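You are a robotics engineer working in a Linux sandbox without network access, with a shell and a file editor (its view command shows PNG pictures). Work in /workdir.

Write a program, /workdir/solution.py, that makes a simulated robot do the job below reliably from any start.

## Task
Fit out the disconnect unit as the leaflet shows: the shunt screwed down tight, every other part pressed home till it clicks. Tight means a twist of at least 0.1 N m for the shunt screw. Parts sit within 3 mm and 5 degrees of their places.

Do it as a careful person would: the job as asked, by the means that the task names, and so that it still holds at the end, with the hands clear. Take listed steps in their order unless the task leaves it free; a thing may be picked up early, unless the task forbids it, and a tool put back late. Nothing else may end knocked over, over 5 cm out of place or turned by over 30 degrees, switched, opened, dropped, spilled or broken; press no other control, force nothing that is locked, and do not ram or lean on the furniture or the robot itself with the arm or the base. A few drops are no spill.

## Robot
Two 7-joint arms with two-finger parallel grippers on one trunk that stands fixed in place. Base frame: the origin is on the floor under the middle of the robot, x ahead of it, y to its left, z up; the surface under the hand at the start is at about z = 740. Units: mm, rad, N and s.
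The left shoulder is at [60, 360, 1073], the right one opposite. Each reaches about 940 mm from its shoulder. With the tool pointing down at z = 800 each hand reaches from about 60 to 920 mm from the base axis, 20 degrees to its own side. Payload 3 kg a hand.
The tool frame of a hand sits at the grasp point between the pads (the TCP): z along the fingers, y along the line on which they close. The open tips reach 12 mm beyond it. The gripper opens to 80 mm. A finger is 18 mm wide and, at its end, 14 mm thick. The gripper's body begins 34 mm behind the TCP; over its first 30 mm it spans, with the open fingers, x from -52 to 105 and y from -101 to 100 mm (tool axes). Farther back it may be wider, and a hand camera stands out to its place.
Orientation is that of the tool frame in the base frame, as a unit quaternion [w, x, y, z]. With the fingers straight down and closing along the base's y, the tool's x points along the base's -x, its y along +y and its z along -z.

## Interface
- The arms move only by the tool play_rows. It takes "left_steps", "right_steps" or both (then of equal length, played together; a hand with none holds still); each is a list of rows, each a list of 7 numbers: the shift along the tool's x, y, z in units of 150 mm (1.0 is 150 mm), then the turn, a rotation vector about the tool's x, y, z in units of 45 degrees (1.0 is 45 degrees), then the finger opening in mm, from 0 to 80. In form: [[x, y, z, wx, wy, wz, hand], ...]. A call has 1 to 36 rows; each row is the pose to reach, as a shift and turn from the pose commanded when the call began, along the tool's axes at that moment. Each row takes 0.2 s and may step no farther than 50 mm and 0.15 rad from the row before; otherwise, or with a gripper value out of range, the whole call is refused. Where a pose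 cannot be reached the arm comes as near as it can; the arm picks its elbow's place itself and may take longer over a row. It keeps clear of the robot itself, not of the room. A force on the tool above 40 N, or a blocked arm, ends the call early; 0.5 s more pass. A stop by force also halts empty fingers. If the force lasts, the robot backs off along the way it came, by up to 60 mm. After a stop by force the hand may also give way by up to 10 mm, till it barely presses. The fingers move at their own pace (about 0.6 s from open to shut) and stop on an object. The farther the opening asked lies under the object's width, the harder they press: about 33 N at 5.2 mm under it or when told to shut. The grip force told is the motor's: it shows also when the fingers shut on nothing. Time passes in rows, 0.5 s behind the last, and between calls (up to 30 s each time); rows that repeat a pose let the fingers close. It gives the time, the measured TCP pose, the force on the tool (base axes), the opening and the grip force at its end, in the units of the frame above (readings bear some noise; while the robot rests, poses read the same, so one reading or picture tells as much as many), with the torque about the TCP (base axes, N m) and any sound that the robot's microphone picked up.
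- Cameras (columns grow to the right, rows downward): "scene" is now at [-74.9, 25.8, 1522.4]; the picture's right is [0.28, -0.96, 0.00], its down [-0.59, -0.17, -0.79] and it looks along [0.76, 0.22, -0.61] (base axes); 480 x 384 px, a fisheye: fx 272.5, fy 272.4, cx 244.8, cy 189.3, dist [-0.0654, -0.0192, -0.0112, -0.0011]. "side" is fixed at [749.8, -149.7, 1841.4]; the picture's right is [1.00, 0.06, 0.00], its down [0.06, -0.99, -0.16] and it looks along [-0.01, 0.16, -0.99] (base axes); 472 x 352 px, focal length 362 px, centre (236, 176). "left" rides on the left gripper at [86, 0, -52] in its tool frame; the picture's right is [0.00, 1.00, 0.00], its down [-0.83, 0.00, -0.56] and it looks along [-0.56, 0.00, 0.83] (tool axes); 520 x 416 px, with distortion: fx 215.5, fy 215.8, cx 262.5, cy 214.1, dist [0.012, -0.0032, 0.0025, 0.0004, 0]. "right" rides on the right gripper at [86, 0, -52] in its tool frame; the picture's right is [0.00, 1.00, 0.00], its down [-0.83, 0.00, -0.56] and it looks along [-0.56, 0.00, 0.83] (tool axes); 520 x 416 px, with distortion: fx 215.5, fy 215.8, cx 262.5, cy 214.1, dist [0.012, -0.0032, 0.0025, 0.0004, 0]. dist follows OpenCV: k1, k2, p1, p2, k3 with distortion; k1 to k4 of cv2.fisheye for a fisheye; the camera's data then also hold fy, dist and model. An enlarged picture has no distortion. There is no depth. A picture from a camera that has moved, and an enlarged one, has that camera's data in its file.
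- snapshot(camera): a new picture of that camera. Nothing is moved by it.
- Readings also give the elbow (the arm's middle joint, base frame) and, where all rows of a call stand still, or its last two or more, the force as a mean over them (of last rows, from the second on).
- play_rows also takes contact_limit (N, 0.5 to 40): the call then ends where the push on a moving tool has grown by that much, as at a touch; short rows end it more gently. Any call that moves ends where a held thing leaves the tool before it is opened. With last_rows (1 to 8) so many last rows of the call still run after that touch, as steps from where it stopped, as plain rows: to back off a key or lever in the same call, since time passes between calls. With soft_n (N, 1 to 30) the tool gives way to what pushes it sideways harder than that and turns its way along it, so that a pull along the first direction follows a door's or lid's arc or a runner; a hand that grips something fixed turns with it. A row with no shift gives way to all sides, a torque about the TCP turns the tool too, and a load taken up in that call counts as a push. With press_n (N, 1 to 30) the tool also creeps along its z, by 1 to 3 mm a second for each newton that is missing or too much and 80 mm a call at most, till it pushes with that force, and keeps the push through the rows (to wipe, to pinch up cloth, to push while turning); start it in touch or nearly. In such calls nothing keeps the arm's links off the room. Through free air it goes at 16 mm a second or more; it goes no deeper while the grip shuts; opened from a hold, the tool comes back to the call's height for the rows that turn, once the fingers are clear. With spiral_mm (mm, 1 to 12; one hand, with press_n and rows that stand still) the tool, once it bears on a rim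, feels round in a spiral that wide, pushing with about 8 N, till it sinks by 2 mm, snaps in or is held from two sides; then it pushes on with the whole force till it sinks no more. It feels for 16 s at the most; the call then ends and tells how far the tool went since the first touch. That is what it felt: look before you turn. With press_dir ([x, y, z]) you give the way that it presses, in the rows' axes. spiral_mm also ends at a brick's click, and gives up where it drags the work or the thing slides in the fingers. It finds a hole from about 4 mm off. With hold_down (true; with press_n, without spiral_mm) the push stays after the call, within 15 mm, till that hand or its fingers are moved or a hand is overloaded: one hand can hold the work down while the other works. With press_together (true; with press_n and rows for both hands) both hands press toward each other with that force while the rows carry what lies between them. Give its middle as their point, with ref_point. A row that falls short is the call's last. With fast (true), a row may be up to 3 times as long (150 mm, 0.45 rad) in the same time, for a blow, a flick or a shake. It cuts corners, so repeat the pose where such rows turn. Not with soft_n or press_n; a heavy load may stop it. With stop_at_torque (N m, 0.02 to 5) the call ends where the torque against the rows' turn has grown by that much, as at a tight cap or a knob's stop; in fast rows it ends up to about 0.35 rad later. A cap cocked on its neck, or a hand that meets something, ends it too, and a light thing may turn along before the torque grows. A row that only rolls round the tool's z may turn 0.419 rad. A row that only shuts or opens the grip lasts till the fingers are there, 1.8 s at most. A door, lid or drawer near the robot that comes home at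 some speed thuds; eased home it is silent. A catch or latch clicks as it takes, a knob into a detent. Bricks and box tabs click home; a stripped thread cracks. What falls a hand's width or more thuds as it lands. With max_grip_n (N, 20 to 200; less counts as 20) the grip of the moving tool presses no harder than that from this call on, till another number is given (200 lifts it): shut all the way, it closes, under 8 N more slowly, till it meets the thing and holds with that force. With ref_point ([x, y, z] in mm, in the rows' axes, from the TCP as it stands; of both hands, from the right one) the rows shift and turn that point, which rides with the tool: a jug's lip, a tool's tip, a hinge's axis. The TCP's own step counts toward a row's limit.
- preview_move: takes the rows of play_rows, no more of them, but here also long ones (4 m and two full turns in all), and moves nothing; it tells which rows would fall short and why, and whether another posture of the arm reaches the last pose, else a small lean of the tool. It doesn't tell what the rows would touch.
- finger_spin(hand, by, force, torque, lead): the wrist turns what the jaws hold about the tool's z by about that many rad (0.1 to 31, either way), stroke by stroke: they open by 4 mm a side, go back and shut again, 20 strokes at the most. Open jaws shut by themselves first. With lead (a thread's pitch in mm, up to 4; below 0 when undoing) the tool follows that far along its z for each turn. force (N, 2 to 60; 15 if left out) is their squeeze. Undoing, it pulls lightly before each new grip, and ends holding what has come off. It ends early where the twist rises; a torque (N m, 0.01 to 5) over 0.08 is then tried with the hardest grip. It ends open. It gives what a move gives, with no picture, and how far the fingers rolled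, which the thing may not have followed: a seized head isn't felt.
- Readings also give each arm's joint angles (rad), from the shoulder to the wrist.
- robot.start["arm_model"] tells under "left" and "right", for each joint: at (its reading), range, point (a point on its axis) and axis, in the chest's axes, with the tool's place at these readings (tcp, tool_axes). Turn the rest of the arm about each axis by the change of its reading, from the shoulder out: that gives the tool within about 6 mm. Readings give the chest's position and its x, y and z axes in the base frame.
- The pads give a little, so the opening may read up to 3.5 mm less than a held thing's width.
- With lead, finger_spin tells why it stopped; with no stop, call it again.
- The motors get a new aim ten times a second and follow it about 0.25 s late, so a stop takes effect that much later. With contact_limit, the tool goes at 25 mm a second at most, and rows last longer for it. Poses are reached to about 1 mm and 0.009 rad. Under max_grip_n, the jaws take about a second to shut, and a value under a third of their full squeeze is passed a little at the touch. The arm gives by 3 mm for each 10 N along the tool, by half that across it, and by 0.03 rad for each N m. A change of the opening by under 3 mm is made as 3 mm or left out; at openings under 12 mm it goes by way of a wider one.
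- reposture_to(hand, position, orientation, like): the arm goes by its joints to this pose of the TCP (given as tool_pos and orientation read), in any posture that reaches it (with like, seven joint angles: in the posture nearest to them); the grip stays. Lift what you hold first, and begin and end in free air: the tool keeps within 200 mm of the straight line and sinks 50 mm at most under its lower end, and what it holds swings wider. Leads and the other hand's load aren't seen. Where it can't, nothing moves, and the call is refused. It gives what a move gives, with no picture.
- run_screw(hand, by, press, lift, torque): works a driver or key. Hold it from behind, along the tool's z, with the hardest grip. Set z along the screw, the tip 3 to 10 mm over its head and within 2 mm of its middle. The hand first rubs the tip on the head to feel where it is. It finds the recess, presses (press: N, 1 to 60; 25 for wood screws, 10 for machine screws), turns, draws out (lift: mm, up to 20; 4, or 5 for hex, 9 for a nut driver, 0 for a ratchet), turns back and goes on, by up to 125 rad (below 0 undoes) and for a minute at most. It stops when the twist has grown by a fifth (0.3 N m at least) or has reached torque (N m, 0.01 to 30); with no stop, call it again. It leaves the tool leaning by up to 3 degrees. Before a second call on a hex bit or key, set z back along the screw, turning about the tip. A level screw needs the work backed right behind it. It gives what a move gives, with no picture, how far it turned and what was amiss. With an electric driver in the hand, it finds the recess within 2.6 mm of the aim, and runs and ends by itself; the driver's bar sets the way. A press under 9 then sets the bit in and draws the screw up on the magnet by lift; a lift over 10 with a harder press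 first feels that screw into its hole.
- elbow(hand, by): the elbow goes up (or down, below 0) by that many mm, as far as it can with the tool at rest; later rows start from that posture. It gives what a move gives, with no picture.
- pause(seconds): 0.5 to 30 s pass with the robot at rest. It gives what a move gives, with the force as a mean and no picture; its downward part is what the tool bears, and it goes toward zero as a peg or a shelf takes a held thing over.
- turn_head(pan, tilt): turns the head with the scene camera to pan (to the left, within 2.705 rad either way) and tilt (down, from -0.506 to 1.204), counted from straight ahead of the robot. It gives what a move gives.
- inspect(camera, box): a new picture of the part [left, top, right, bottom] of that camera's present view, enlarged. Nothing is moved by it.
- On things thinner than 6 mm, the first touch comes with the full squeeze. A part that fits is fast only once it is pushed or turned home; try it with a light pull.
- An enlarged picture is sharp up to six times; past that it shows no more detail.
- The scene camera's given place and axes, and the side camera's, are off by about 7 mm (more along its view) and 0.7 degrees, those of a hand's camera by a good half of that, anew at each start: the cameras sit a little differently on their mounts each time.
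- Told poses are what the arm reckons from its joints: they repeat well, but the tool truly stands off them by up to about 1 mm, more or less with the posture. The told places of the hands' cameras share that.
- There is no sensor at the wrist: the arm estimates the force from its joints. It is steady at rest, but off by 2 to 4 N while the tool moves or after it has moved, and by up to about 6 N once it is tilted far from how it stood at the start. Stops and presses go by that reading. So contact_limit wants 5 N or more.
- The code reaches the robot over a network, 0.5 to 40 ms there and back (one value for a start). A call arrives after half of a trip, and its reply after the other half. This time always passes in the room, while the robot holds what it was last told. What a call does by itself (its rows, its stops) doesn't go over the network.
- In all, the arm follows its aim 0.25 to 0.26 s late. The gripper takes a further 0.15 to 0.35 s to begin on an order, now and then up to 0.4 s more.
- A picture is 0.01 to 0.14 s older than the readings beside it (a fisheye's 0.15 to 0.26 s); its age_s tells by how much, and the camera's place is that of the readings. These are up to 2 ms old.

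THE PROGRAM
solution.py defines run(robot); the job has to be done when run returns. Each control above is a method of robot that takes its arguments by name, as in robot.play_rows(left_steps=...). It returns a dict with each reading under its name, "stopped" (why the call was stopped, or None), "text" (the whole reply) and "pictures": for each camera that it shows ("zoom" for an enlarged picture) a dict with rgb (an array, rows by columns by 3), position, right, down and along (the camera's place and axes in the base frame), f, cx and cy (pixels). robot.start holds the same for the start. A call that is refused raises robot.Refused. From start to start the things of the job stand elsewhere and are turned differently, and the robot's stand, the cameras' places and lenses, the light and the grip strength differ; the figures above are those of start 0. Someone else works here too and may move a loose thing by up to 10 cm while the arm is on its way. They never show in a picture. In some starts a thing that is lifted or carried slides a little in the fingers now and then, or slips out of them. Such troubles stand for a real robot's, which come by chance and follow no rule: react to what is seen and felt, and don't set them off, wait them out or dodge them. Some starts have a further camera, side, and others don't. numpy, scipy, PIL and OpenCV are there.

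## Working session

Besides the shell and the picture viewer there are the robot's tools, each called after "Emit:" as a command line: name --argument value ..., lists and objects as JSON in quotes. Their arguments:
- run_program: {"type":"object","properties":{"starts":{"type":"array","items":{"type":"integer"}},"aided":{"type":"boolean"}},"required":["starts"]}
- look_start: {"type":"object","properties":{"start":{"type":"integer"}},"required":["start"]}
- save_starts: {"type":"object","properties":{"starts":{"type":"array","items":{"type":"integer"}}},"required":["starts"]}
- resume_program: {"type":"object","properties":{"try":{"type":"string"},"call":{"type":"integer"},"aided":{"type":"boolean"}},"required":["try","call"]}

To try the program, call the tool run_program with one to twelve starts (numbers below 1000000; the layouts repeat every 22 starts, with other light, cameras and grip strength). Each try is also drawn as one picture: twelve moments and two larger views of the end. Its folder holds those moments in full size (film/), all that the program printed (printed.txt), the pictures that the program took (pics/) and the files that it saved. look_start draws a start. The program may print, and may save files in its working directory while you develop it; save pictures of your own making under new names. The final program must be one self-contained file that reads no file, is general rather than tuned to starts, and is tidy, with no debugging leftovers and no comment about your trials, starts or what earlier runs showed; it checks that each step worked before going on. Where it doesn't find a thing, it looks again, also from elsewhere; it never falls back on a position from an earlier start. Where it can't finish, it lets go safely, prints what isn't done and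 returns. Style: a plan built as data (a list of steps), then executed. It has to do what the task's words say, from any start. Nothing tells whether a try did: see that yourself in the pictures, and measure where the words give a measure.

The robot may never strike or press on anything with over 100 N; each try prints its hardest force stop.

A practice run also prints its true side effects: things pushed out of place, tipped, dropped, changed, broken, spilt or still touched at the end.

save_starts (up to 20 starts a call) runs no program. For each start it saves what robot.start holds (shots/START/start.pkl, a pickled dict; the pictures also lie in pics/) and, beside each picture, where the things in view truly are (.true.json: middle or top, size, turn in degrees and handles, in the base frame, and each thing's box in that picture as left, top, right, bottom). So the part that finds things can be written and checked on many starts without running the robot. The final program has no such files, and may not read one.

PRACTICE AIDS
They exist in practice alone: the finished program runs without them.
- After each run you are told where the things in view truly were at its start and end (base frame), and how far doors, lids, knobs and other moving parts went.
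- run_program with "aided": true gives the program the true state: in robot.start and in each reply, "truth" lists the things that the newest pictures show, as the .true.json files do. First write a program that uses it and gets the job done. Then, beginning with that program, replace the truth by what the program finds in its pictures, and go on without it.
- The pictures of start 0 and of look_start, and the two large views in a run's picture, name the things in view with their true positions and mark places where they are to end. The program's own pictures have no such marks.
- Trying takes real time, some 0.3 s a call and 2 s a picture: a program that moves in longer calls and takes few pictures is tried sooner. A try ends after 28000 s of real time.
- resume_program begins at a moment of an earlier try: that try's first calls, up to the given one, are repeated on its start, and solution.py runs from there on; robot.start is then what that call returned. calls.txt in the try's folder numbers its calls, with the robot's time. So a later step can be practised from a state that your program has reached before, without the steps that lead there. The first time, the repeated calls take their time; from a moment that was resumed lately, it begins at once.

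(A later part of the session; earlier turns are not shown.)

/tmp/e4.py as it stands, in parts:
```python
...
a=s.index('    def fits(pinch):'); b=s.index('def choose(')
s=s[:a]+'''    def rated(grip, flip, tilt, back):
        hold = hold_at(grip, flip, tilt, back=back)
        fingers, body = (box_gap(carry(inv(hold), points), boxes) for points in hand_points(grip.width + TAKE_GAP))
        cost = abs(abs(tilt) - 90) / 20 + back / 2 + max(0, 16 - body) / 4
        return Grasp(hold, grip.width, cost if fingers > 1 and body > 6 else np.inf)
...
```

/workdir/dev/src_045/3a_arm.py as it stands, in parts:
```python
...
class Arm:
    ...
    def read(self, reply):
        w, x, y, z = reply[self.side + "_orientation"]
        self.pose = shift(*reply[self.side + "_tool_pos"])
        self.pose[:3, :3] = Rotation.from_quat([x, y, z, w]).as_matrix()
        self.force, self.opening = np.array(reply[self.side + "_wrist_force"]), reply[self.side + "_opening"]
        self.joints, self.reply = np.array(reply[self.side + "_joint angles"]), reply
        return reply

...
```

View /workdir/runs/046_start238/film.png

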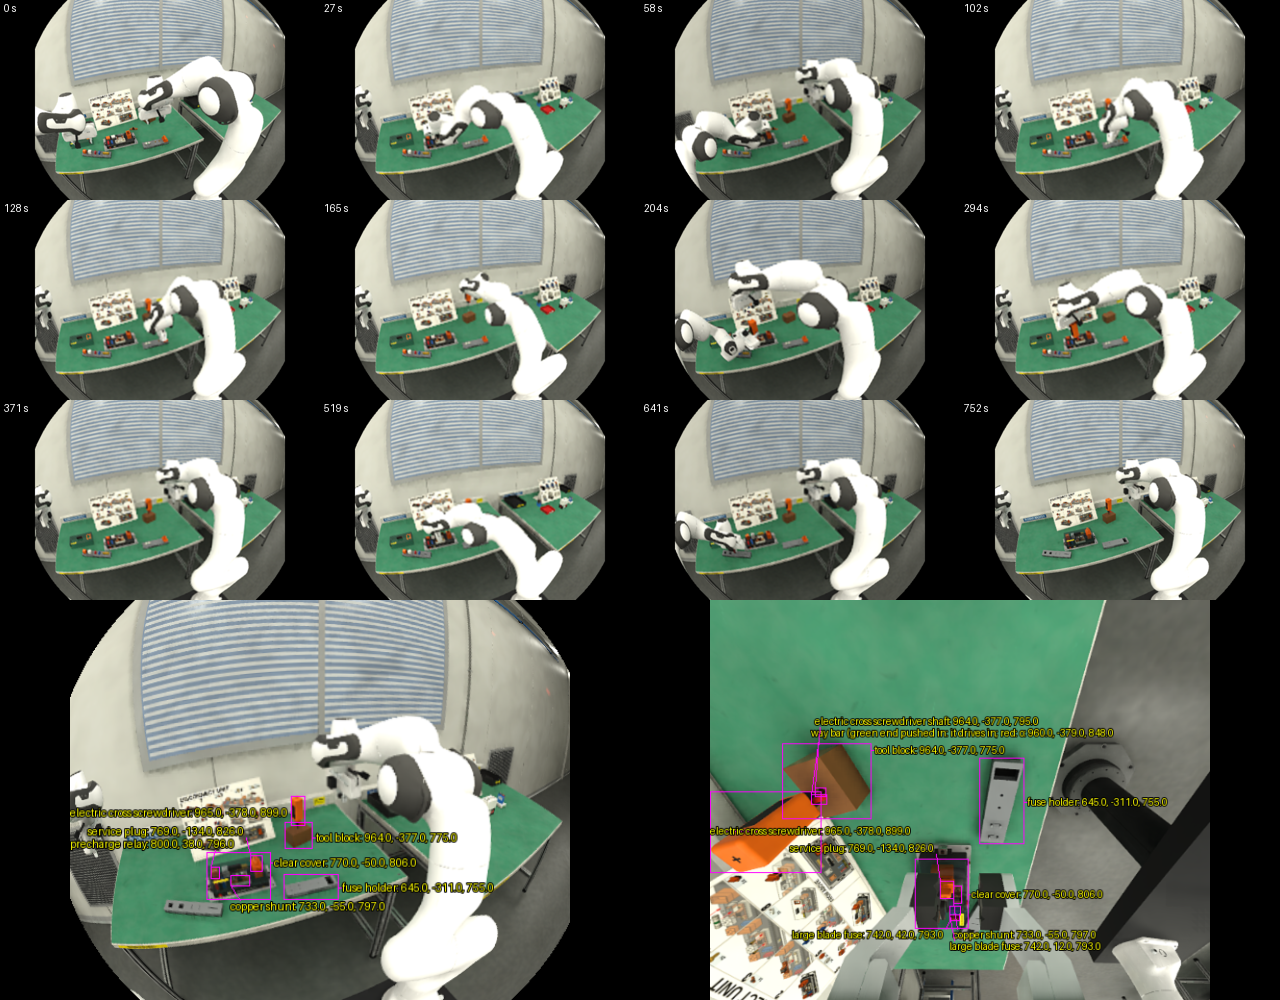

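```bash
cd /workdir && cp solution.py dev/final_046.py && ./build.sh draw h snap && cat src/6_driver.py | sed -n 1,200p | grep -n "def tighten" -A48
```

```text
1938 solution.py
23:def tighten(bench, name, seat):
24-    """Runs a screw down till the driver's clutch clicks."""
25-    arm = take_driver(bench, "right", lambda: FROM_BEHIND, lambda arm: arm.hold[2, 2] < -0.999)
26-
27-    def tip_at(place, height, ahead=0):
28-        return shift(*carry(place, (0, 0, height)) + (ahead, 0, 0)) @ turn(z=180 - heading(inv(arm.hold))) @ inv(arm.hold)
29-
30-    for ahead in (0, 2, -2):
31-        bench.travel(arm, tip_at(bench.poses["unit"] @ seat, 28))
32-        look_in_hand(bench, arm)
33-        place = measure_unit(bench, arm) @ seat
34-        arm.settle(tip_at(place, 9, ahead))
35-        arm.read(bench.robot.run_screw(hand=arm.side, by=80, press=12, lift=4, torque=1))
36-        arm.aim, outcome, sunk = arm.pose, arm.reply["stopped"], -height_over(arm, place)
37-        log("screwed", outcome, (arm.pose @ arm.hold - place)[:3, 3])  # DEV
38-        arm.move(raised(arm.aim, 30), step=10)
39-        if "twist" in str(outcome) and sunk > 1:
40-            return bench.note(name, bench.poses["unit"] @ raised(seat, -5))
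41-    raise Trouble(f"the {name} is not down tight ({outcome})")
42-
43-
44-def return_driver(bench):
45-    """Stands the driver in its block again. While the left hand holds it, the right one sees where the block is now."""
46-    kind, arm = KINDS["driver"], bench.arms["right"]
47-
48-    def homes():
49-        return [raised(bench.locate("block"), kind.rest) @ turn(z=angle) for angle in (0, 12, -12, 24, -24)]
50-
51-    def grasps():
52-        return bench.suited(arm, "driver", homes(), [grasp for grasp in grasps_of("driver") if grasp.width < 50])
53-
54-    take_driver(bench, "left", grasps)
55-    for view in itertools.islice(bench.vantages(arm, carry(homes()[0], (0, 0, kind.sunk)), 200), 1):
56-        bench.travel(arm, view)
57-        bench.look_again(arm, "block")
58-    take_driver(bench, "right", grasps, lambda arm: place_for(bench, arm, homes()) is not None)
59-    for nearer in (110, 0):
60-        place = place_for(bench, arm, homes())
61-        if place is None:
62-            raise Trouble("the block is out of reach")
63-        bench.travel(arm, shift(x=-nearer, z=kind.sunk + 25) @ place @ inv(arm.hold))
64-        look_in_hand(bench, arm)
65-        if nearer and arm.faces(place[:3, 3]):
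66-            if (seen := bench.measure(arm, "block", bench.poses["block"])) is None:
67-                raise Trouble("the block is not where it was")
68-            bench.note("block", seen)
69-    arm.settle(raised(place @ inv(arm.hold), kind.sunk + 3))
70-    sink(arm, place, kind.sunk)
71-    if height_over(arm, place) < -3.3:
```

Emit:
run_program --starts '[238,236,245]'

```text
start 238: the program ran to its end; ended at 701 s after 435 calls; force stops 0; side effects: none; picture: runs/047_start238/film.png
truly, at the start (base frame, mm): copper shunt middle [886.0, -199.0, 750.0], turned -106.0 degrees; shunt screw middle [645.0, -311.0, 762.0], turned -94.0 degrees; shunt screw middle [642.0, -341.0, 762.0], turned -94.0 degrees; cartridge fuse middle [650.0, -250.0, 771.0], turned -94.0 degrees; precharge resistor middle [652.0, 80.0, 761.0], turned -107.0 degrees; precharge relay middle [707.0, 257.0, 765.0], turned -107.0 degrees; heater relay middle [692.0, 210.0, 765.0], turned -107.0 degrees; large blade fuse middle [678.0, 164.0, 763.0], turned -107.0 degrees; large blade fuse middle [668.0, 131.0, 763.0], turned -107.0 degrees; clear cover middle [853.0, 294.0, 776.0], turned -87.0 degrees; service plug middle [639.0, -387.0, 771.0], turned -94.0 degrees; fuse holder middle [645.0, -311.0, 755.0], turned -94.0 degrees; relay holder middle [678.0, 164.0, 749.0], turned -107.0 degrees; electric cross screwdriver middle [963.0, -377.0, 899.0], turned -73.0 degrees; way bar (green end pushed in: it drives in; red: o middle [959.0, -378.0, 848.0], slid to 5.0 (shut -5.0, open 5.0)
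truly, at the end (base frame, mm): copper shunt middle [733.0, -55.0, 797.0], turned -90.0 degrees; shunt screw middle [733.0, -81.0, 791.0], turned -119.0 degrees; shunt screw middle [733.0, -29.0, 791.0], turned -166.0 degrees; cartridge fuse middle [770.0, -60.0, 793.0], turned -90.0 degrees; precharge resistor middle [807.0, -75.0, 790.0], turned 90.0 degrees; precharge relay middle [800.0, 38.0, 796.0], turned -90.0 degrees; heater relay middle [800.0, -8.0, 796.0], turned -90.0 degrees; large blade fuse middle [742.0, 42.0, 793.0], turned -90.0 degrees; large blade fuse middle [742.0, 12.0, 793.0], turned -90.0 degrees; clear cover middle [770.0, -50.0, 806.0], turned -90.0 degrees; service plug middle [769.0, -134.0, 826.0], turned -90.0 degrees; electric cross screwdriver middle [963.0, -377.0, 899.0], turned -73.0 degrees; way bar (green end pushed in: it drives in; red: o middle [958.0, -379.0, 848.0], slid to 5.0 (shut -5.0, open 5.0); fuse holder middle [645.0, -312.0, 755.0], turned -95.0 degrees; electric cross screwdriver shaft middle [964.0, -377.0, 795.0], turned to -3886.6 degrees (shut 0.0, open 360.0); tool block middle [964.0, -377.0, 775.0], turned -73.0 degrees
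truly, parts that move: way bar (green end pushed in: it drives in; red: o slides from -5 (shut) to 5 (open) mm: 5 at the start, 5 to 5 on the way, 5 at the end; electric cross screwdriver shaft turns from 0 (shut) to 360 (open) degrees: -0 at the start, -3886.6 to -0 on the way, -3886.6 at the end
The unit is fitted out.

start 236: the program ran to its end; ended at 708 s after 412 calls; force stops 0; side effects: none; picture: runs/047_start236/film.png
truly, at the start (base frame, mm): copper shunt middle [798.0, -258.0, 750.0], turned -89.0 degrees; shunt screw middle [650.0, -226.0, 762.0], turned -57.0 degrees; shunt screw middle [666.0, -252.0, 762.0], turned -57.0 degrees; cartridge fuse middle [617.0, -174.0, 771.0], turned -57.0 degrees; precharge resistor middle [646.0, 47.0, 761.0], turned -110.0 degrees; precharge relay middle [709.0, 222.0, 765.0], turned -110.0 degrees; heater relay middle [692.0, 175.0, 765.0], turned -110.0 degrees; large blade fuse middle [676.0, 130.0, 763.0], turned -110.0 degrees; large blade fuse middle [664.0, 98.0, 763.0], turned -110.0 degrees; clear cover middle [892.0, 270.0, 776.0], turned -80.0 degrees; service plug middle [692.0, -290.0, 771.0], turned -57.0 degrees; relay holder middle [676.0, 130.0, 749.0], turned -110.0 degrees; electric cross screwdriver middle [868.0, -403.0, 899.0], turned -110.0 degrees; fuse holder middle [650.0, -226.0, 755.0], turned -57.0 degrees; way bar (green end pushed in: it drives in; red: o middle [863.0, -402.0, 848.0], slid to 5.0 (shut -5.0, open 5.0)
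truly, at the end (base frame, mm): copper shunt middle [733.0, -55.0, 797.0], turned -90.0 degrees; shunt screw middle [733.0, -81.0, 791.0], turned 159.0 degrees; shunt screw middle [733.0, -29.0, 791.0], turned -161.0 degrees; cartridge fuse middle [770.0, -60.0, 793.0], turned -90.0 degrees; precharge resistor middle [807.0, -75.0, 790.0], turned 90.0 degrees; precharge relay middle [800.0, 38.0, 796.0], turned -90.0 degrees; heater relay middle [800.0, -8.0, 797.0], turned -90.0 degrees; large blade fuse middle [742.0, 42.0, 793.0], turned -90.0 degrees; large blade fuse middle [742.0, 12.0, 793.0], turned -90.0 degrees; clear cover middle [770.0, -50.0, 806.0], turned -90.0 degrees; service plug middle [769.0, -134.0, 826.0], turned 90.0 degrees; electric cross screwdriver middle [868.0, -401.0, 899.0], turned -110.0 degrees; way bar (green end pushed in: it drives in; red: o middle [863.0, -400.0, 848.0], slid to 5.0 (shut -5.0, open 5.0); electric cross screwdriver shaft middle [868.0, -403.0, 795.0], turned to -3885.3 degrees (shut 0.0, open 360.0); tool block middle [869.0, -404.0, 775.0], turned -110.0 degrees; fuse holder middle [651.0, -226.0, 755.0], turned -57.0 degrees
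truly, parts that move: way bar (green end pushed in: it drives in; red: o slides from -5 (shut) to 5 (open) mm: 5 at the start, 5 to 5 on the way, 5 at the end; electric cross screwdriver shaft turns from 0 (shut) to 360 (open) degrees: -0 at the start, -3885.3 to -0 on the way, -3885.3 at the end
The unit is fitted out.

start 245: the program ran to its end; ended at 752 s after 435 calls; force stops 0; side effects: none; picture: runs/047_start245/film.png
truly, at the start (base frame, mm): copper shunt middle [902.0, -275.0, 750.0], turned -111.0 degrees; shunt screw middle [748.0, -362.0, 762.0], turned -92.0 degrees; shunt screw middle [747.0, -392.0, 762.0], turned -92.0 degrees; cartridge fuse middle [751.0, -300.0, 771.0], turned -92.0 degrees; precharge resistor middle [693.0, 200.0, 761.0], turned -65.0 degrees; precharge relay middle [616.0, 369.0, 765.0], turned -65.0 degrees; heater relay middle [637.0, 324.0, 765.0], turned -65.0 degrees; large blade fuse middle [657.0, 280.0, 763.0], turned -65.0 degrees; large blade fuse middle [671.0, 249.0, 763.0], turned -65.0 degrees; clear cover middle [888.0, 248.0, 776.0], turned -88.0 degrees; service plug middle [745.0, -438.0, 771.0], turned -92.0 degrees; relay holder middle [657.0, 280.0, 749.0], turned -65.0 degrees; fuse holder middle [748.0, -362.0, 755.0], turned -92.0 degrees; electric cross screwdriver middle [859.0, -423.0, 899.0], turned -54.0 degrees
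truly, at the end (base frame, mm): copper shunt middle [733.0, -55.0, 797.0], turned -90.0 degrees; shunt screw middle [733.0, -81.0, 791.0], turned 163.0 degrees; cartridge fuse middle [770.0, -60.0, 793.0], turned -90.0 degrees; precharge resistor middle [807.0, -75.0, 790.0], turned -90.0 degrees; precharge relay middle [800.0, 38.0, 796.0], turned -90.0 degrees; heater relay middle [800.0, -8.0, 796.0], turned -90.0 degrees; large blade fuse middle [742.0, 42.0, 793.0], turned -90.0 degrees; large blade fuse middle [742.0, 12.0, 793.0], turned -90.0 degrees; clear cover middle [770.0, -50.0, 806.0], turned -90.0 degrees; service plug middle [769.0, -134.0, 826.0], turned 90.0 degrees; electric cross screwdriver middle [861.0, -422.0, 899.0], turned -54.0 degrees; way bar (green end pushed in: it drives in; red: o middle [857.0, -425.0, 848.0], slid to 5.0 (shut -5.0, open 5.0); tool block middle [860.0, -422.0, 775.0], turned -54.0 degrees; fuse holder middle [748.0, -362.0, 755.0], turned -92.0 degrees; relay holder middle [657.0, 280.0, 749.0], turned -65.0 degrees
truly, parts that move: electric cross screwdriver shaft turns from 0 (shut) to 360 (open) degrees: -0 at the start, -3799.7 to -0 on the way, -3799.7 at the end; way bar (green end pushed in: it drives in; red: o slides from -5 (shut) to 5 (open) mm: 5 at the start, 5 to 5 on the way, 5 at the end
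press the resistor home: the resistor is not seen between the jaws
The unit is fitted out.
```

```bash
cd /workdir && cp dev/final_046.py solution.py && md5sum solution.py runs/046_start238/solution.py && for s in 238 236 245; do echo "--- $s"; grep -n "pressed cartridge\|screwed\|TROUBLE" runs/047_start$s/trace.txt | cut -c1-230 | head -12; done
```

```text
cb83b897c6fa8ac39aa79679270d394e  solution.py
cb83b897c6fa8ac39aa79679270d394e  runs/046_start238/solution.py
--- 238
277:screwed the twist has grown [ 1.02  0.52 -2.63]
292:screwed the twist has grown [ 0.73 -0.01 -2.83]
422:pressed cartridge fuse 12 {} [-0.09 -0.73  6.25] [ 0.9 -2.4 12.6] False
424:pressed cartridge fuse 24 {} [-0.05 -0.84  0.95] [-0.1 -4.  25.2] True
--- 236
248:screwed the twist has grown [ 1.23 -1.07 -2.87]
263:screwed the twist has grown [ 1.51 -0.55 -2.69]
393:pressed cartridge fuse 12 {} [ 0.42 -1.31  4.22] [ 3.5 -2.9 11.3] False
395:pressed cartridge fuse 24 {} [ 0.06 -0.8  -0.28] [ 2.6 -2.5 24.1] True
--- 245
242:screwed the twist has grown [ 0.79  0.67 -3.19]
256:screwed the twist has grown [ 0.26  0.1  -2.89]
335:TROUBLE 1 the resistor is not seen between the jaws at ['press_home', 'fetch', 'look_in_hand'] call 221
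433:pressed cartridge fuse 12 {} [ 0.17 -0.76  5.79] [-2.6 -5.1 12.2] False
435:pressed cartridge fuse 24 {} [-0.08 -0.54  0.49] [-4.5 -4.9 26.4] True
```

```bash
cd /workdir && grep -n "run_screw" runs/047_start238/trace.txt | cut -c1-600 | head -4; echo; awk '{print $1,$2,$4}' runs/046_start238/calls.txt | sed -n '255,330p' | tr '\n' ';' | cut -c1-2500; echo; grep -n "== press the cartridge" -A45 runs/047_start238/trace.txt | cut -c1-170 | head -60
```

```text
276:  [174] 259.8 run_screw r {'by': 80, 'press': 12, 'lift': 4, 'torque': 1} p[732.4, -81.5, 996.5] F[1.1, -1.4, -4.0] o41.9 g37.2 heard: click / turned: 0.0 / stopped: the twist has grown
291:  [185] 292.5 run_screw r {'by': 80, 'press': 12, 'lift': 4, 'torque': 1} p[731.9, -30.1, 996.5] F[1.2, -2.0, -4.6] o41.9 g37.1 heard: click / turned: 0.0 / stopped: the twist has grown

255 450.7 play_rows;256 454.4 play_rows;257 457.1 play_rows;258 457.9 play_rows;259 458.7 play_rows;260 459.4 play_rows;261 460.1 play_rows;262 460.9 play_rows;263 462.1 play_rows;264 465.8 play_rows;265 468.5 play_rows;266 469.2 play_rows;267 470.0 play_rows;268 470.8 play_rows;269 471.7 play_rows;270 472.4 play_rows;271 473.1 play_rows;272 474.5 play_rows;273 478.2 play_rows;274 481.9 play_rows;275 485.6 play_rows;276 489.7 play_rows;277 492.4 play_rows;278 493.5 play_rows;279 494.6 play_rows;280 496.4 play_rows;281 496.4 inspect;282 499.3 play_rows;283 500.1 play_rows;284 500.1 inspect;285 503.3 play_rows;286 503.3 inspect;287 504.3 play_rows;288 504.3 inspect;289 505.4 play_rows;290 506.1 play_rows;291 506.8 play_rows;292 507.5 play_rows;293 508.8 play_rows;294 512.5 play_rows;295 516.2 play_rows;296 519.0 play_rows;297 520.5 play_rows;298 521.6 play_rows;299 522.5 play_rows;300 523.2 play_rows;301 528.6 play_rows;302 532.8 play_rows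;303 532.9 inspect;304 534.3 play_rows;305 535.0 play_rows;306 537.0 play_rows;307 538.3 play_rows;308 539.6 play_rows;309 540.5 play_rows;310 540.5 inspect;311 545.1 play_rows;312 545.8 play_rows;313 545.8 inspect;314 548.5 play_rows;315 548.5 inspect;316 549.5 play_rows;317 550.2 play_rows;318 550.9 play_rows;319 551.7 play_rows;320 553.5 play_rows;321 557.2 play_rows;322 560.9 play_rows;323 563.6 play_rows;324 565.0 play_rows;325 566.1 play_rows;326 567.0 play_rows;327 567.7 play_rows;328 571.6 play_rows;329 571.6 inspect;330 573.1 play_rows;

397:== press the cartridge fuse home
398-  [265] 440.9 play_rows r  p[588.8, -246.5, 825.7] F[1.4, 0.5, 0.0] o23.0 g0.0 
399-  [266] 442.9 play_rows r  p[647.0, -250.5, 822.1] F[1.1, -2.2, 0.2] o23.0 g0.1 
400-joints right [-0.13  0.55  0.31  2.03 -0.29  0.61 -1.12]
401-measured cartridge fuse [-0.38  2.8   0.86  0.    0.02  0.25] 0.99 k042
402-seen cartridge fuse [-0.38  2.8   0.86  0.    0.02  0.25] tool [ 649.49 -249.59  776.86   -0.    179.98   85.71] 14
403-  [268] 443.8 play_rows r  p[649.8, -250.7, 802.4] F[1.4, -2.3, 0.5] o23.0 g0.1 
404-  [269] 445.7 play_rows r {'contact_limit': 10} p[650.4, -250.5, 777.7] F[1.7, -1.5, 2.2] o23.0 g0.1 
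405-  [270] 446.8 play_rows r  p[650.4, -250.4, 777.7] F[1.7, -1.4, 2.1] o13.0 g37.6 
406-  [271] 448.1 play_rows r {'contact_limit': 30} p[650.1, -250.6, 794.7] F[1.6, -2.2, -1.8] o13.0 g37.9 
407-  [272] 449.1 play_rows r  p[650.2, -249.8, 824.7] F[0.1, -2.1, -1.1] o13.0 g37.7 
408-in hand cartridge fuse [ 0.35 -0.89  0.12  0.04  0.12 -0.04] 0.93 k043
409-  [274] 454.2 play_rows r  p[770.2, -60.4, 831.0] F[0.7, -2.0, -0.3] o13.0 g38.0 
410-joints right [ 0.21  1.05  0.32  1.09 -0.32  1.06 -1.05]
411-in hand cartridge fuse [ 0.18 -0.04  0.08  0.01  0.06 -0.11] 0.98 k044
412-  [276] 455.2 play_rows r  p[770.2, -60.3, 831.1] F[0.8, -2.0, -0.3] o13.0 g38.2 
413-joints right [ 0.21  1.05  0.32  1.08 -0.32  1.06 -1.05]
414-unit [-0.35 -0.38 -0.09  0.   -0.   -0.21] 0.99 k045
415-  [278] 456.2 play_rows r  p[769.8, -60.0, 809.8] F[0.6, -1.4, 1.4] o13.0 g38.2 
416-  [279] 457.0 play_rows r  p[770.4, -59.5, 810.2] F[0.7, -2.9, 1.8] o13.0 g37.7 
417-  [280] 457.7 play_rows r  p[769.3, -59.2, 810.6] F[1.2, -2.5, 1.8] o13.0 g37.6 
418-  [281] 458.4 play_rows r  p[769.2, -59.2, 810.6] F[1.2, -2.4, 1.8] o13.0 g37.7 
419-  [282] 459.7 play_rows r {'contact_limit': 6} p[769.7, -60.2, 805.4] F[2.5, -1.9, 2.6] o13.0 g38.1 stopped in row 4 (right hand): the force on the tool changed by as
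420-lowered [-0.13 -0.74  6.55] [ 2.5 -1.9  2.6]
421-  [283] 463.4 play_rows r {'press_n': 12, 'press_dir': [0.07, 0.18, 0.98]} p[769.7, -60.2, 805.1] F[0.9, -2.4, 12.6] o13.0 g38.0 
422-pressed cartridge fuse 12 {} [-0.09 -0.73  6.25] [ 0.9 -2.4 12.6] False
423-  [284] 467.1 play_rows r {'press_n': 24, 'press_dir': [0.07, 0.18, 0.98]} p[769.7, -60.3, 799.8] F[-0.1, -4.0, 25.2] o13.0 g38.3 heard: snap
424-pressed cartridge fuse 24 {} [-0.05 -0.84  0.95] [-0.1 -4.  25.2] True
425-  [285] 469.9 play_rows r {'press_n': 3.8, 'press_dir': [0.07, 0.19, 0.98]} p[769.7, -60.3, 799.8] F[5.1, -1.9, 2.3] o13.0 g38.2 
426-  [286] 471.2 play_rows r  p[769.1, -59.9, 799.5] F[3.5, -2.2, 1.2] o17.8 g0.0 
427-  [287] 472.3 play_rows r  p[768.4, -60.1, 819.2] F[0.7, -1.8, -1.6] o17.9 g0.1 
428-  [288] 473.1 play_rows r  p[769.1, -60.3, 845.2] F[1.5, -0.8, -1.2] o17.9 g0.0 
429-STATE 10 call 288 t 473.1
430-== press the white relay home
431-  [289] 478.6 play_rows r  p[721.1, -471.3, 1067.9] F[1.7, -0.8, 0.0] o17.9 g0.1 
432-  [290] 482.8 play_rows l  p[692.7, 213.6, 822.2] F[0.2, 1.2, 0.8] o37.1 g0.0 
433-joints left [-0.23  0.66  0.41  2.   -0.71  0.26 -2.71]
434-measured white relay [ 2.63 -0.16  0.29 -0.02 -0.01 -0.15] 1.0 k046
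435-seen white relay [ 2.63 -0.16  0.29 -0.02 -0.01 -0.15] tool [ 691.25  210.4   778.19    0.   -162.02  163.35] 28
436-  [292] 484.3 play_rows l  p[692.2, 211.3, 802.9] F[-0.3, 0.0, 0.8] o37.1 g0.1 
437-  [293] 486.2 play_rows l {'contact_limit': 10} p[691.6, 210.4, 777.8] F[0.7, -0.5, -0.4] o37.1 g0.0 
438-  [294] 487.5 play_rows l  p[691.7, 210.5, 777.9] F[1.1, 0.0, -0.5] o27.5 g38.2 
439-  [295] 488.8 play_rows l {'contact_limit': 30} p[691.5, 210.8, 794.9] F[0.9, -0.5, -0.5] o27.5 g37.8 
440-  [296] 489.8 play_rows l  p[691.2, 210.5, 824.7] F[1.0, 0.4, -1.2] o27.5 g38.0 
441-in hand white relay [-0.59 -0.12 -0.11 -0.09  2.05  0.01] 0.93 k047
442-  [298] 494.3 play_rows l  p[800.0, -7.2, 845.3] F[0.3, 0.3, 0.5] o27.5 g37.8 
```

```bash
cd /workdir && cat > solution.py <<'E'
def run(robot):
    print(robot.start["text"][:900])
    print("heard:", robot.start.get("heard"))
    reply = robot.play_rows(right_steps=[[0, 0, 0, 0, 0, 0, 0]] * 3)
    print("before", reply["right_tool_pos"], reply["right_wrist_force"])
    reply = robot.play_rows(right_steps=[[0, 0, -k / 150, 0, 0, 0, 0] for k in (2, 4, 6, 8, 9, 9, 9, 9)])
    print("pull", reply["right_tool_pos"], reply["right_wrist_force"], reply.get("heard"), reply["stopped"])
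E
sed -n '318,362p' runs/047_start245/trace.txt | cut -c1-190
```

```text
STATE 7 call 210 t 366.6
== free the hands
  [211] 369.1 play_rows r  p[720.0, -470.2, 1069.7] F[-2.9, -2.0, 1.5] o47.0 g0.1 
STATE 8 call 211 t 369.1
== press the resistor home
  [212] 375.8 play_rows l  p[696.4, 195.1, 817.3] F[0.7, 2.0, -1.5] o23.2 g0.0 
  [213] 376.5 play_rows l  p[696.2, 196.4, 815.9] F[0.6, 0.9, -1.4] o23.2 g0.2 
joints left [ 0.19  0.68  0.06  1.78 -0.05  0.68 -0.86]
measured resistor [-3.15 -0.35  1.13  0.   -0.03  0.03] 0.92 k038
seen resistor [-3.15 -0.35  1.13  0.   -0.03  0.03] tool [693.91 198.94 772.13   0.   179.97 -65.63] 14
  [215] 377.4 play_rows l  p[694.5, 199.2, 798.2] F[0.8, 0.6, -0.5] o23.2 g0.1 
  [216] 379.3 play_rows l {'contact_limit': 10} p[694.1, 199.5, 771.8] F[0.8, 0.2, 0.1] o23.2 g0.1 
  [217] 380.6 play_rows l  p[694.1, 199.5, 771.9] F[0.9, 0.2, 0.1] o13.3 g30.7 
  [218] 381.9 play_rows l {'contact_limit': 30} p[693.9, 199.4, 788.8] F[0.6, 1.6, -2.4] o13.3 g30.5 
  [219] 382.9 play_rows l  p[694.3, 199.3, 818.9] F[0.4, 1.9, -2.2] o4.1 g0.2 
in hand resistor [ 0.12  0.63  1.14  0.01 -0.25  1.8 ] 0.18 k039
in hand resistor [ 0.03  0.    0.03 -0.   -0.47  0.  ] 0.07 k040
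TROUBLE 1 the resistor is not seen between the jaws at ['press_home', 'fetch', 'look_in_hand'] call 221
STATE t1 call 221 t 382.9
  [222] 385.7 play_rows l  p[694.0, 199.4, 819.4] F[1.7, 1.8, -1.7] o0.0 g24.0 stopped in row 1 (left hand): the held thing left the tool; the commanded pose is now the measured one
  [223] 386.8 play_rows r  p[720.0, -470.3, 1069.5] F[-1.7, -1.3, 1.4] o47.0 g0.1 
== press the resistor home
preview left [ 700.55  196.14  937.85   -0.   -160.   -180.  ] every row is in reach
preview left [ 692.8   205.97  937.85    0.   -160.    -60.  ] every row is in reach
  [226] 391.2 play_rows l  p[700.7, 196.4, 938.0] F[1.2, 0.3, -2.1] o80.0 g0.1 
joints left [-0.1   0.41  0.36  2.02 -0.51  0.44 -2.51]
lead resistor [692.87 199.63 758.52  -0.7   -0.21 114.48] 1.0 k041
preview left [ 666.38  197.87  838.11   -0.   -160.   -180.  ] every row is in reach
  [230] 403.4 play_rows l  p[666.5, 198.4, 838.0] F[0.4, 0.3, -1.0] o80.0 g0.0 
joints left [ 0.03  0.53  0.18  2.1  -0.73  0.23 -2.28]
preview left [ 707.42  177.53  838.11    0.   -160.    -60.  ] every row is in reach
  [233] 411.0 play_rows l  p[707.2, 177.1, 837.7] F[-0.2, 0.6, -0.8] o80.0 g0.0 
joints left [ 0.42  0.82 -0.12  1.42 -0.16  1.18 -0.64]
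fallen resistor [693.31 199.34 760.33  -0.39  -1.7  -65.21] 0.98 k042
fallen resistor [693.31 199.34 760.33  -0.39  -1.7  -65.21] 0.98 k043
  [235] 424.6 play_rows l  p[693.6, 199.9, 818.3] F[1.0, 1.2, -0.4] o23.5 g0.0 
joints left [ 0.24  0.66  0.01  1.81  0.04  0.66 -0.92]
measured resistor [-0.76  0.35  0.55  0.48  3.1  -0.08] 0.97 k044
seen resistor [-0.76  0.35  0.55  0.48  3.1  -0.08] tool [ 693.42  199.89  773.85    0.   -178.6   -65.3 ] 14
  [237] 425.6 play_rows l  p[693.5, 199.8, 799.4] F[0.4, 0.8, -0.2] o23.5 g0.1 
  [238] 427.6 play_rows l {'contact_limit': 10} p[693.7, 200.1, 774.1] F[0.7, 1.6, 0.2] o23.5 g0.1 
  [239] 428.9 play_rows l  p[693.7, 200.1, 774.1] F[0.7, 1.7, 0.1] o13.3 g31.0 
  [240] 430.2 play_rows l {'contact_limit': 12} p[693.7, 200.1, 790.6] F[1.1, 0.3, -3.1] o13.3 g30.8 
  [241] 431.1 play_rows l  p[693.4, 200.3, 820.6] F[0.7, 1.5, -1.1] o13.3 g31.5 
in hand resistor [ 0.09  0.48  0.16  0.07 -0.71  0.07] 0.97 k045
```

Emit:
resume_program --try "046_start238" --call 295

```text
start 238: the program ran to its end; ended at 519 s after 2 calls; force stops 0; side effects: du main is still touched; picture: runs/048_start238/film.png
truly, at the start (base frame, mm): copper shunt middle [886.0, -199.0, 750.0], turned -106.0 degrees; shunt screw middle [645.0, -311.0, 762.0], turned -94.0 degrees; shunt screw middle [642.0, -341.0, 762.0], turned -94.0 degrees; cartridge fuse middle [650.0, -250.0, 771.0], turned -94.0 degrees; precharge resistor middle [652.0, 80.0, 761.0], turned -107.0 degrees; precharge relay middle [707.0, 257.0, 765.0], turned -107.0 degrees; heater relay middle [692.0, 210.0, 765.0], turned -107.0 degrees; large blade fuse middle [678.0, 164.0, 763.0], turned -107.0 degrees; large blade fuse middle [668.0, 131.0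, 763.0], turned -107.0 degrees; clear cover middle [853.0, 294.0, 776.0], turned -87.0 degrees; service plug middle [639.0, -387.0, 771.0], turned -94.0 degrees; fuse holder middle [645.0, -311.0, 755.0], turned -94.0 degrees; relay holder middle [678.0, 164.0, 749.0], turned -107.0 degrees; electric cross screwdriver middle [963.0, -377.0, 899.0], turned -73.0 degrees; way bar (green end pushed in: it drives in; red: o middle [959.0, -378.0, 848.0], slid to 5.0 (shut -5.0, open 5.0)
truly, at the end (base frame, mm): copper shunt middle [733.0, -55.0, 797.0], turned -90.0 degrees; shunt screw middle [733.0, -81.0, 791.0], turned -120.0 degrees; shunt screw middle [733.0, -29.0, 791.0], turned -166.0 degrees; cartridge fuse middle [770.0, -60.0, 794.0], turned -90.0 degrees; precharge resistor middle [807.0, -75.0, 790.0], turned 90.0 degrees; precharge relay middle [707.0, 257.0, 765.0], turned -107.0 degrees; heater relay middle [692.0, 210.0, 765.0], turned -107.0 degrees; large blade fuse middle [678.0, 164.0, 763.0], turned -107.0 degrees; large blade fuse middle [668.0, 131.0, 763.0], turned -107.0 degrees; clear cover middle [853.0, 294.0, 776.0], turned -87.0 degrees; service plug middle [639.0, -387.0, 771.0], turned -95.0 degrees; relay holder middle [678.0, 164.0, 749.0], turned -107.0 degrees; fuse holder middle [645.0, -311.0, 755.0], turned -95.0 degrees; leaflet middle [1096.0, -60.0, 873.0], turned -83.0 degrees; electric cross screwdriver shaft middle [964.0, -377.0, 795.0], turned to -3862.9 degrees (shut 0.0, open 360.0); tool block middle [964.0, -377.0, 775.0], turned -73.0 degrees
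truly, parts that move: way bar (green end pushed in: it drives in; red: o slides from -5 (shut) to 5 (open) mm: 5 at the start, 5 to 5 on the way, 5 at the end; electric cross screwdriver shaft turns from 0 (shut) to 360 (open) degrees: -0 at the start, -3862.9 to -0 on the way, -3862.9 at the end
time_s: 516.2
left_tool_pos: [720.9, 469.5, 1070.1]
left_orientation: [-0.001, 0.706, 0.708, -0.002]
left_wrist_force: [-0.8, -1.2, 0.9]
left_mean force: [-0.79, -1.15, 0.99]
left_ft_torque: [0.1, -0.02, 0.02]
left_opening: 51.0
left_grip_force: 0.0
left_joint angles: [-0.12, 0.384, -0.052, 1.546, 0.021, 1.215, -1.744]
left_elbow: [252.8, 388.0, 1334.9]
right_tool_pos: [769.5, -59.3, 797.8]
right_orientation: [0.039, 0.707, -0.705, 0.046]
right_wrist_force: [4.5, -2.5, 23.7]
right_mean force: [3.73, -2.99, 21.85]
right_ft_torque: [0.01, 0.29, 0.05]
right_opening: 13.0
right_grip_force: 37.4
right_joint angles: [0.291, 1.14, 0.237, 0.984, -0.372, 1.1, -0.995]
right_elbow: [361.0, -249.0, 1132.0]
right joints allow a turn about the tool's z of: [3.316, -2.793]
chest position: [-0.6, 0.2, 1073.0]
chest axes: [[1.0, 0.0, 0.0005], [0.0, 1.0, 0.0], [-0.0005, 0.0, 1.0]]
head pan, tilt: [-0.422,
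heard: snap
before [769.5, -59.3, 797.8] [4.5, -2.5, 23.6]
pull [769.4, -59.3, 797.8] [11.1, -0.4, 8.6] None None
```

```bash
cd /workdir
grep -n run_screw runs/046_start247/calls.txt; cp dev/final_046.py solution.py; md5sum solution.py
```

```text
145:145 249.5 s run_screw
155:155 277.5 s run_screw
cb83b897c6fa8ac39aa79679270d394e  solution.py
```

```bash
cd /workdir; cat > solution.py <<'E'
def run(robot):
    print("\n".join(line for line in robot.start["text"].splitlines() if not line.startswith(("left", "chest", "head"))))
E
```

```text
(no output)
```

Emit:
resume_program --try "046_start247" --call 155

```text
start 247: the program ran to its end; ended at 277 s after 0 calls; force stops 0; side effects: du driver power is still touched; picture: runs/049_start247/film.png
truly, at the start (base frame, mm): copper shunt middle [808.0, -282.0, 750.0], turned -95.0 degrees; shunt screw middle [676.0, -355.0, 762.0], turned -99.0 degrees; shunt screw middle [671.0, -385.0, 762.0], turned -99.0 degrees; cartridge fuse middle [687.0, -294.0, 771.0], turned -99.0 degrees; precharge resistor middle [637.0, 184.0, 761.0], turned -93.0 degrees; precharge relay middle [646.0, 370.0, 765.0], turned -93.0 degrees; heater relay middle [644.0, 320.0, 765.0], turned -93.0 degrees; large blade fuse middle [641.0, 272.0, 763.0], turned -93.0 degrees; large blade fuse middle [640.0, 238.0, 763.0], turned -93.0 degrees; clear cover middle [794.0, 302.0, 776.0], turned -77.0 degrees; service plug middle [664.0, -430.0, 771.0], turned -99.0 degrees; relay holder middle [641.0, 272.0, 749.0], turned -93.0 degrees; fuse holder middle [676.0, -355.0, 755.0], turned -99.0 degrees; electric cross screwdriver middle [957.0, -360.0, 899.0], turned -91.0 degrees; way bar (green end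 pushed in: it drives in; red: o middle [952.0, -360.0, 848.0], slid to 5.0 (shut -5.0, open 5.0); electric cross screwdriver shaft middle [958.0, -360.0, 795.0], turned to -0.0 degrees (shut 0.0, open 360.0)
truly, at the end (base frame, mm): copper shunt middle [733.0, -55.0, 797.0], turned 90.0 degrees; shunt screw middle [733.0, -81.0, 791.0], turned 161.0 degrees; shunt screw middle [733.0, -29.0, 791.0], turned -157.0 degrees; cartridge fuse middle [687.0, -294.0, 771.0], turned -99.0 degrees; precharge resistor middle [637.0, 184.0, 761.0], turned -93.0 degrees; precharge relay middle [646.0, 370.0, 765.0], turned -93.0 degrees; heater relay middle [644.0, 320.0, 765.0], turned -93.0 degrees; large blade fuse middle [641.0, 272.0, 763.0], turned -93.0 degrees; large blade fuse middle [640.0, 238.0, 763.0], turned -93.0 degrees; clear cover middle [794.0, 302.0, 776.0], turned -77.0 degrees; service plug middle [663.0, -430.0, 771.0], turned -99.0 degrees; electric cross screwdriver middle [732.0, -30.0, 949.0], turned 91.0 degrees; way bar (green end pushed in: it drives in; red: o middle [738.0, -30.0, 898.0], slid to 5.0 (shut -5.0, open 5.0); electric cross screwdriver shaft middle [733.0, -29.0, 845.0], turned to -3853.6 degrees (shut 0.0, open 360.0); leaflet middle [1066.0, -17.0, 873.0], turned -94.0 degrees; relay holder middle [641.0, 272.0, 749.0], turned -93.0 degrees
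truly, parts that move: way bar (green end pushed in: it drives in; red: o slides from -5 (shut) to 5 (open) mm: 5 at the start, 5 to 5 on the way, 5 at the end; electric cross screwdriver shaft turns from 0 (shut) to 360 (open) degrees: -0 at the start, -3853.6 to -0 on the way, -3853.6 at the end
time_s: 277.5
right_tool_pos: [731.2, -29.5, 997.1]
right_orientation: [-0.005, 1.0, 0.009, 0.004]
right_wrist_force: [-0.4, 0.0, -6.3]
right_ft_torque: [0.02, -0.09, -0.03]
right_opening: 41.8
right_grip_force: 32.4
right_joint angles: [0.188, 0.75, 0.407, 1.206, -0.284, 1.229, -2.573]
right_elbow: [319.9, -276.9, 1253.0]
heard: click
turned: 0.0
stopped: the twist has grown
```

```bash
cd /workdir && cp dev/final_046.py solution.py && md5sum solution.py
```

```text
cb83b897c6fa8ac39aa79679270d394e  solution.py
```

```bash
cd /workdir && md5sum solution.py && python3 -m py_compile solution.py && grep -n -i -E "trial|debug|todo|earlier run|start [0-9]|truth|\.json|\.pkl|imwrite|np\.save" solution.py | head; grep -n "print(" solution.py | cut -c1-150; python3 - <<'E'
import ast,re
src=open('/workdir/solution.py').read(); tree=ast.parse(src)
names=[n.name for n in ast.walk(tree) if isinstance(n,(ast.FunctionDef,ast.ClassDef)) and not n.name.startswith('__')]
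names+=[t.id for n in tree.body if isinstance(n,ast.Assign) for t in n.targets if isinstance(t,ast.Name)]
names+=[(a.asname or a.name) for n in tree.body if isinstance(n,(ast.Import,ast.ImportFrom)) for a in n.names]
print('unused:',[n for n in names if len(re.findall(r'\b'+n+r'\b',src))<2])
E
```

```text
cb83b897c6fa8ac39aa79679270d394e  solution.py
1828:        print(f"{step.task}: {trouble}")
1850:    print("Not done: " + "; ".join(step.task for step in undone) if undone else "The unit is fitted out.")
unused: ['run']
```

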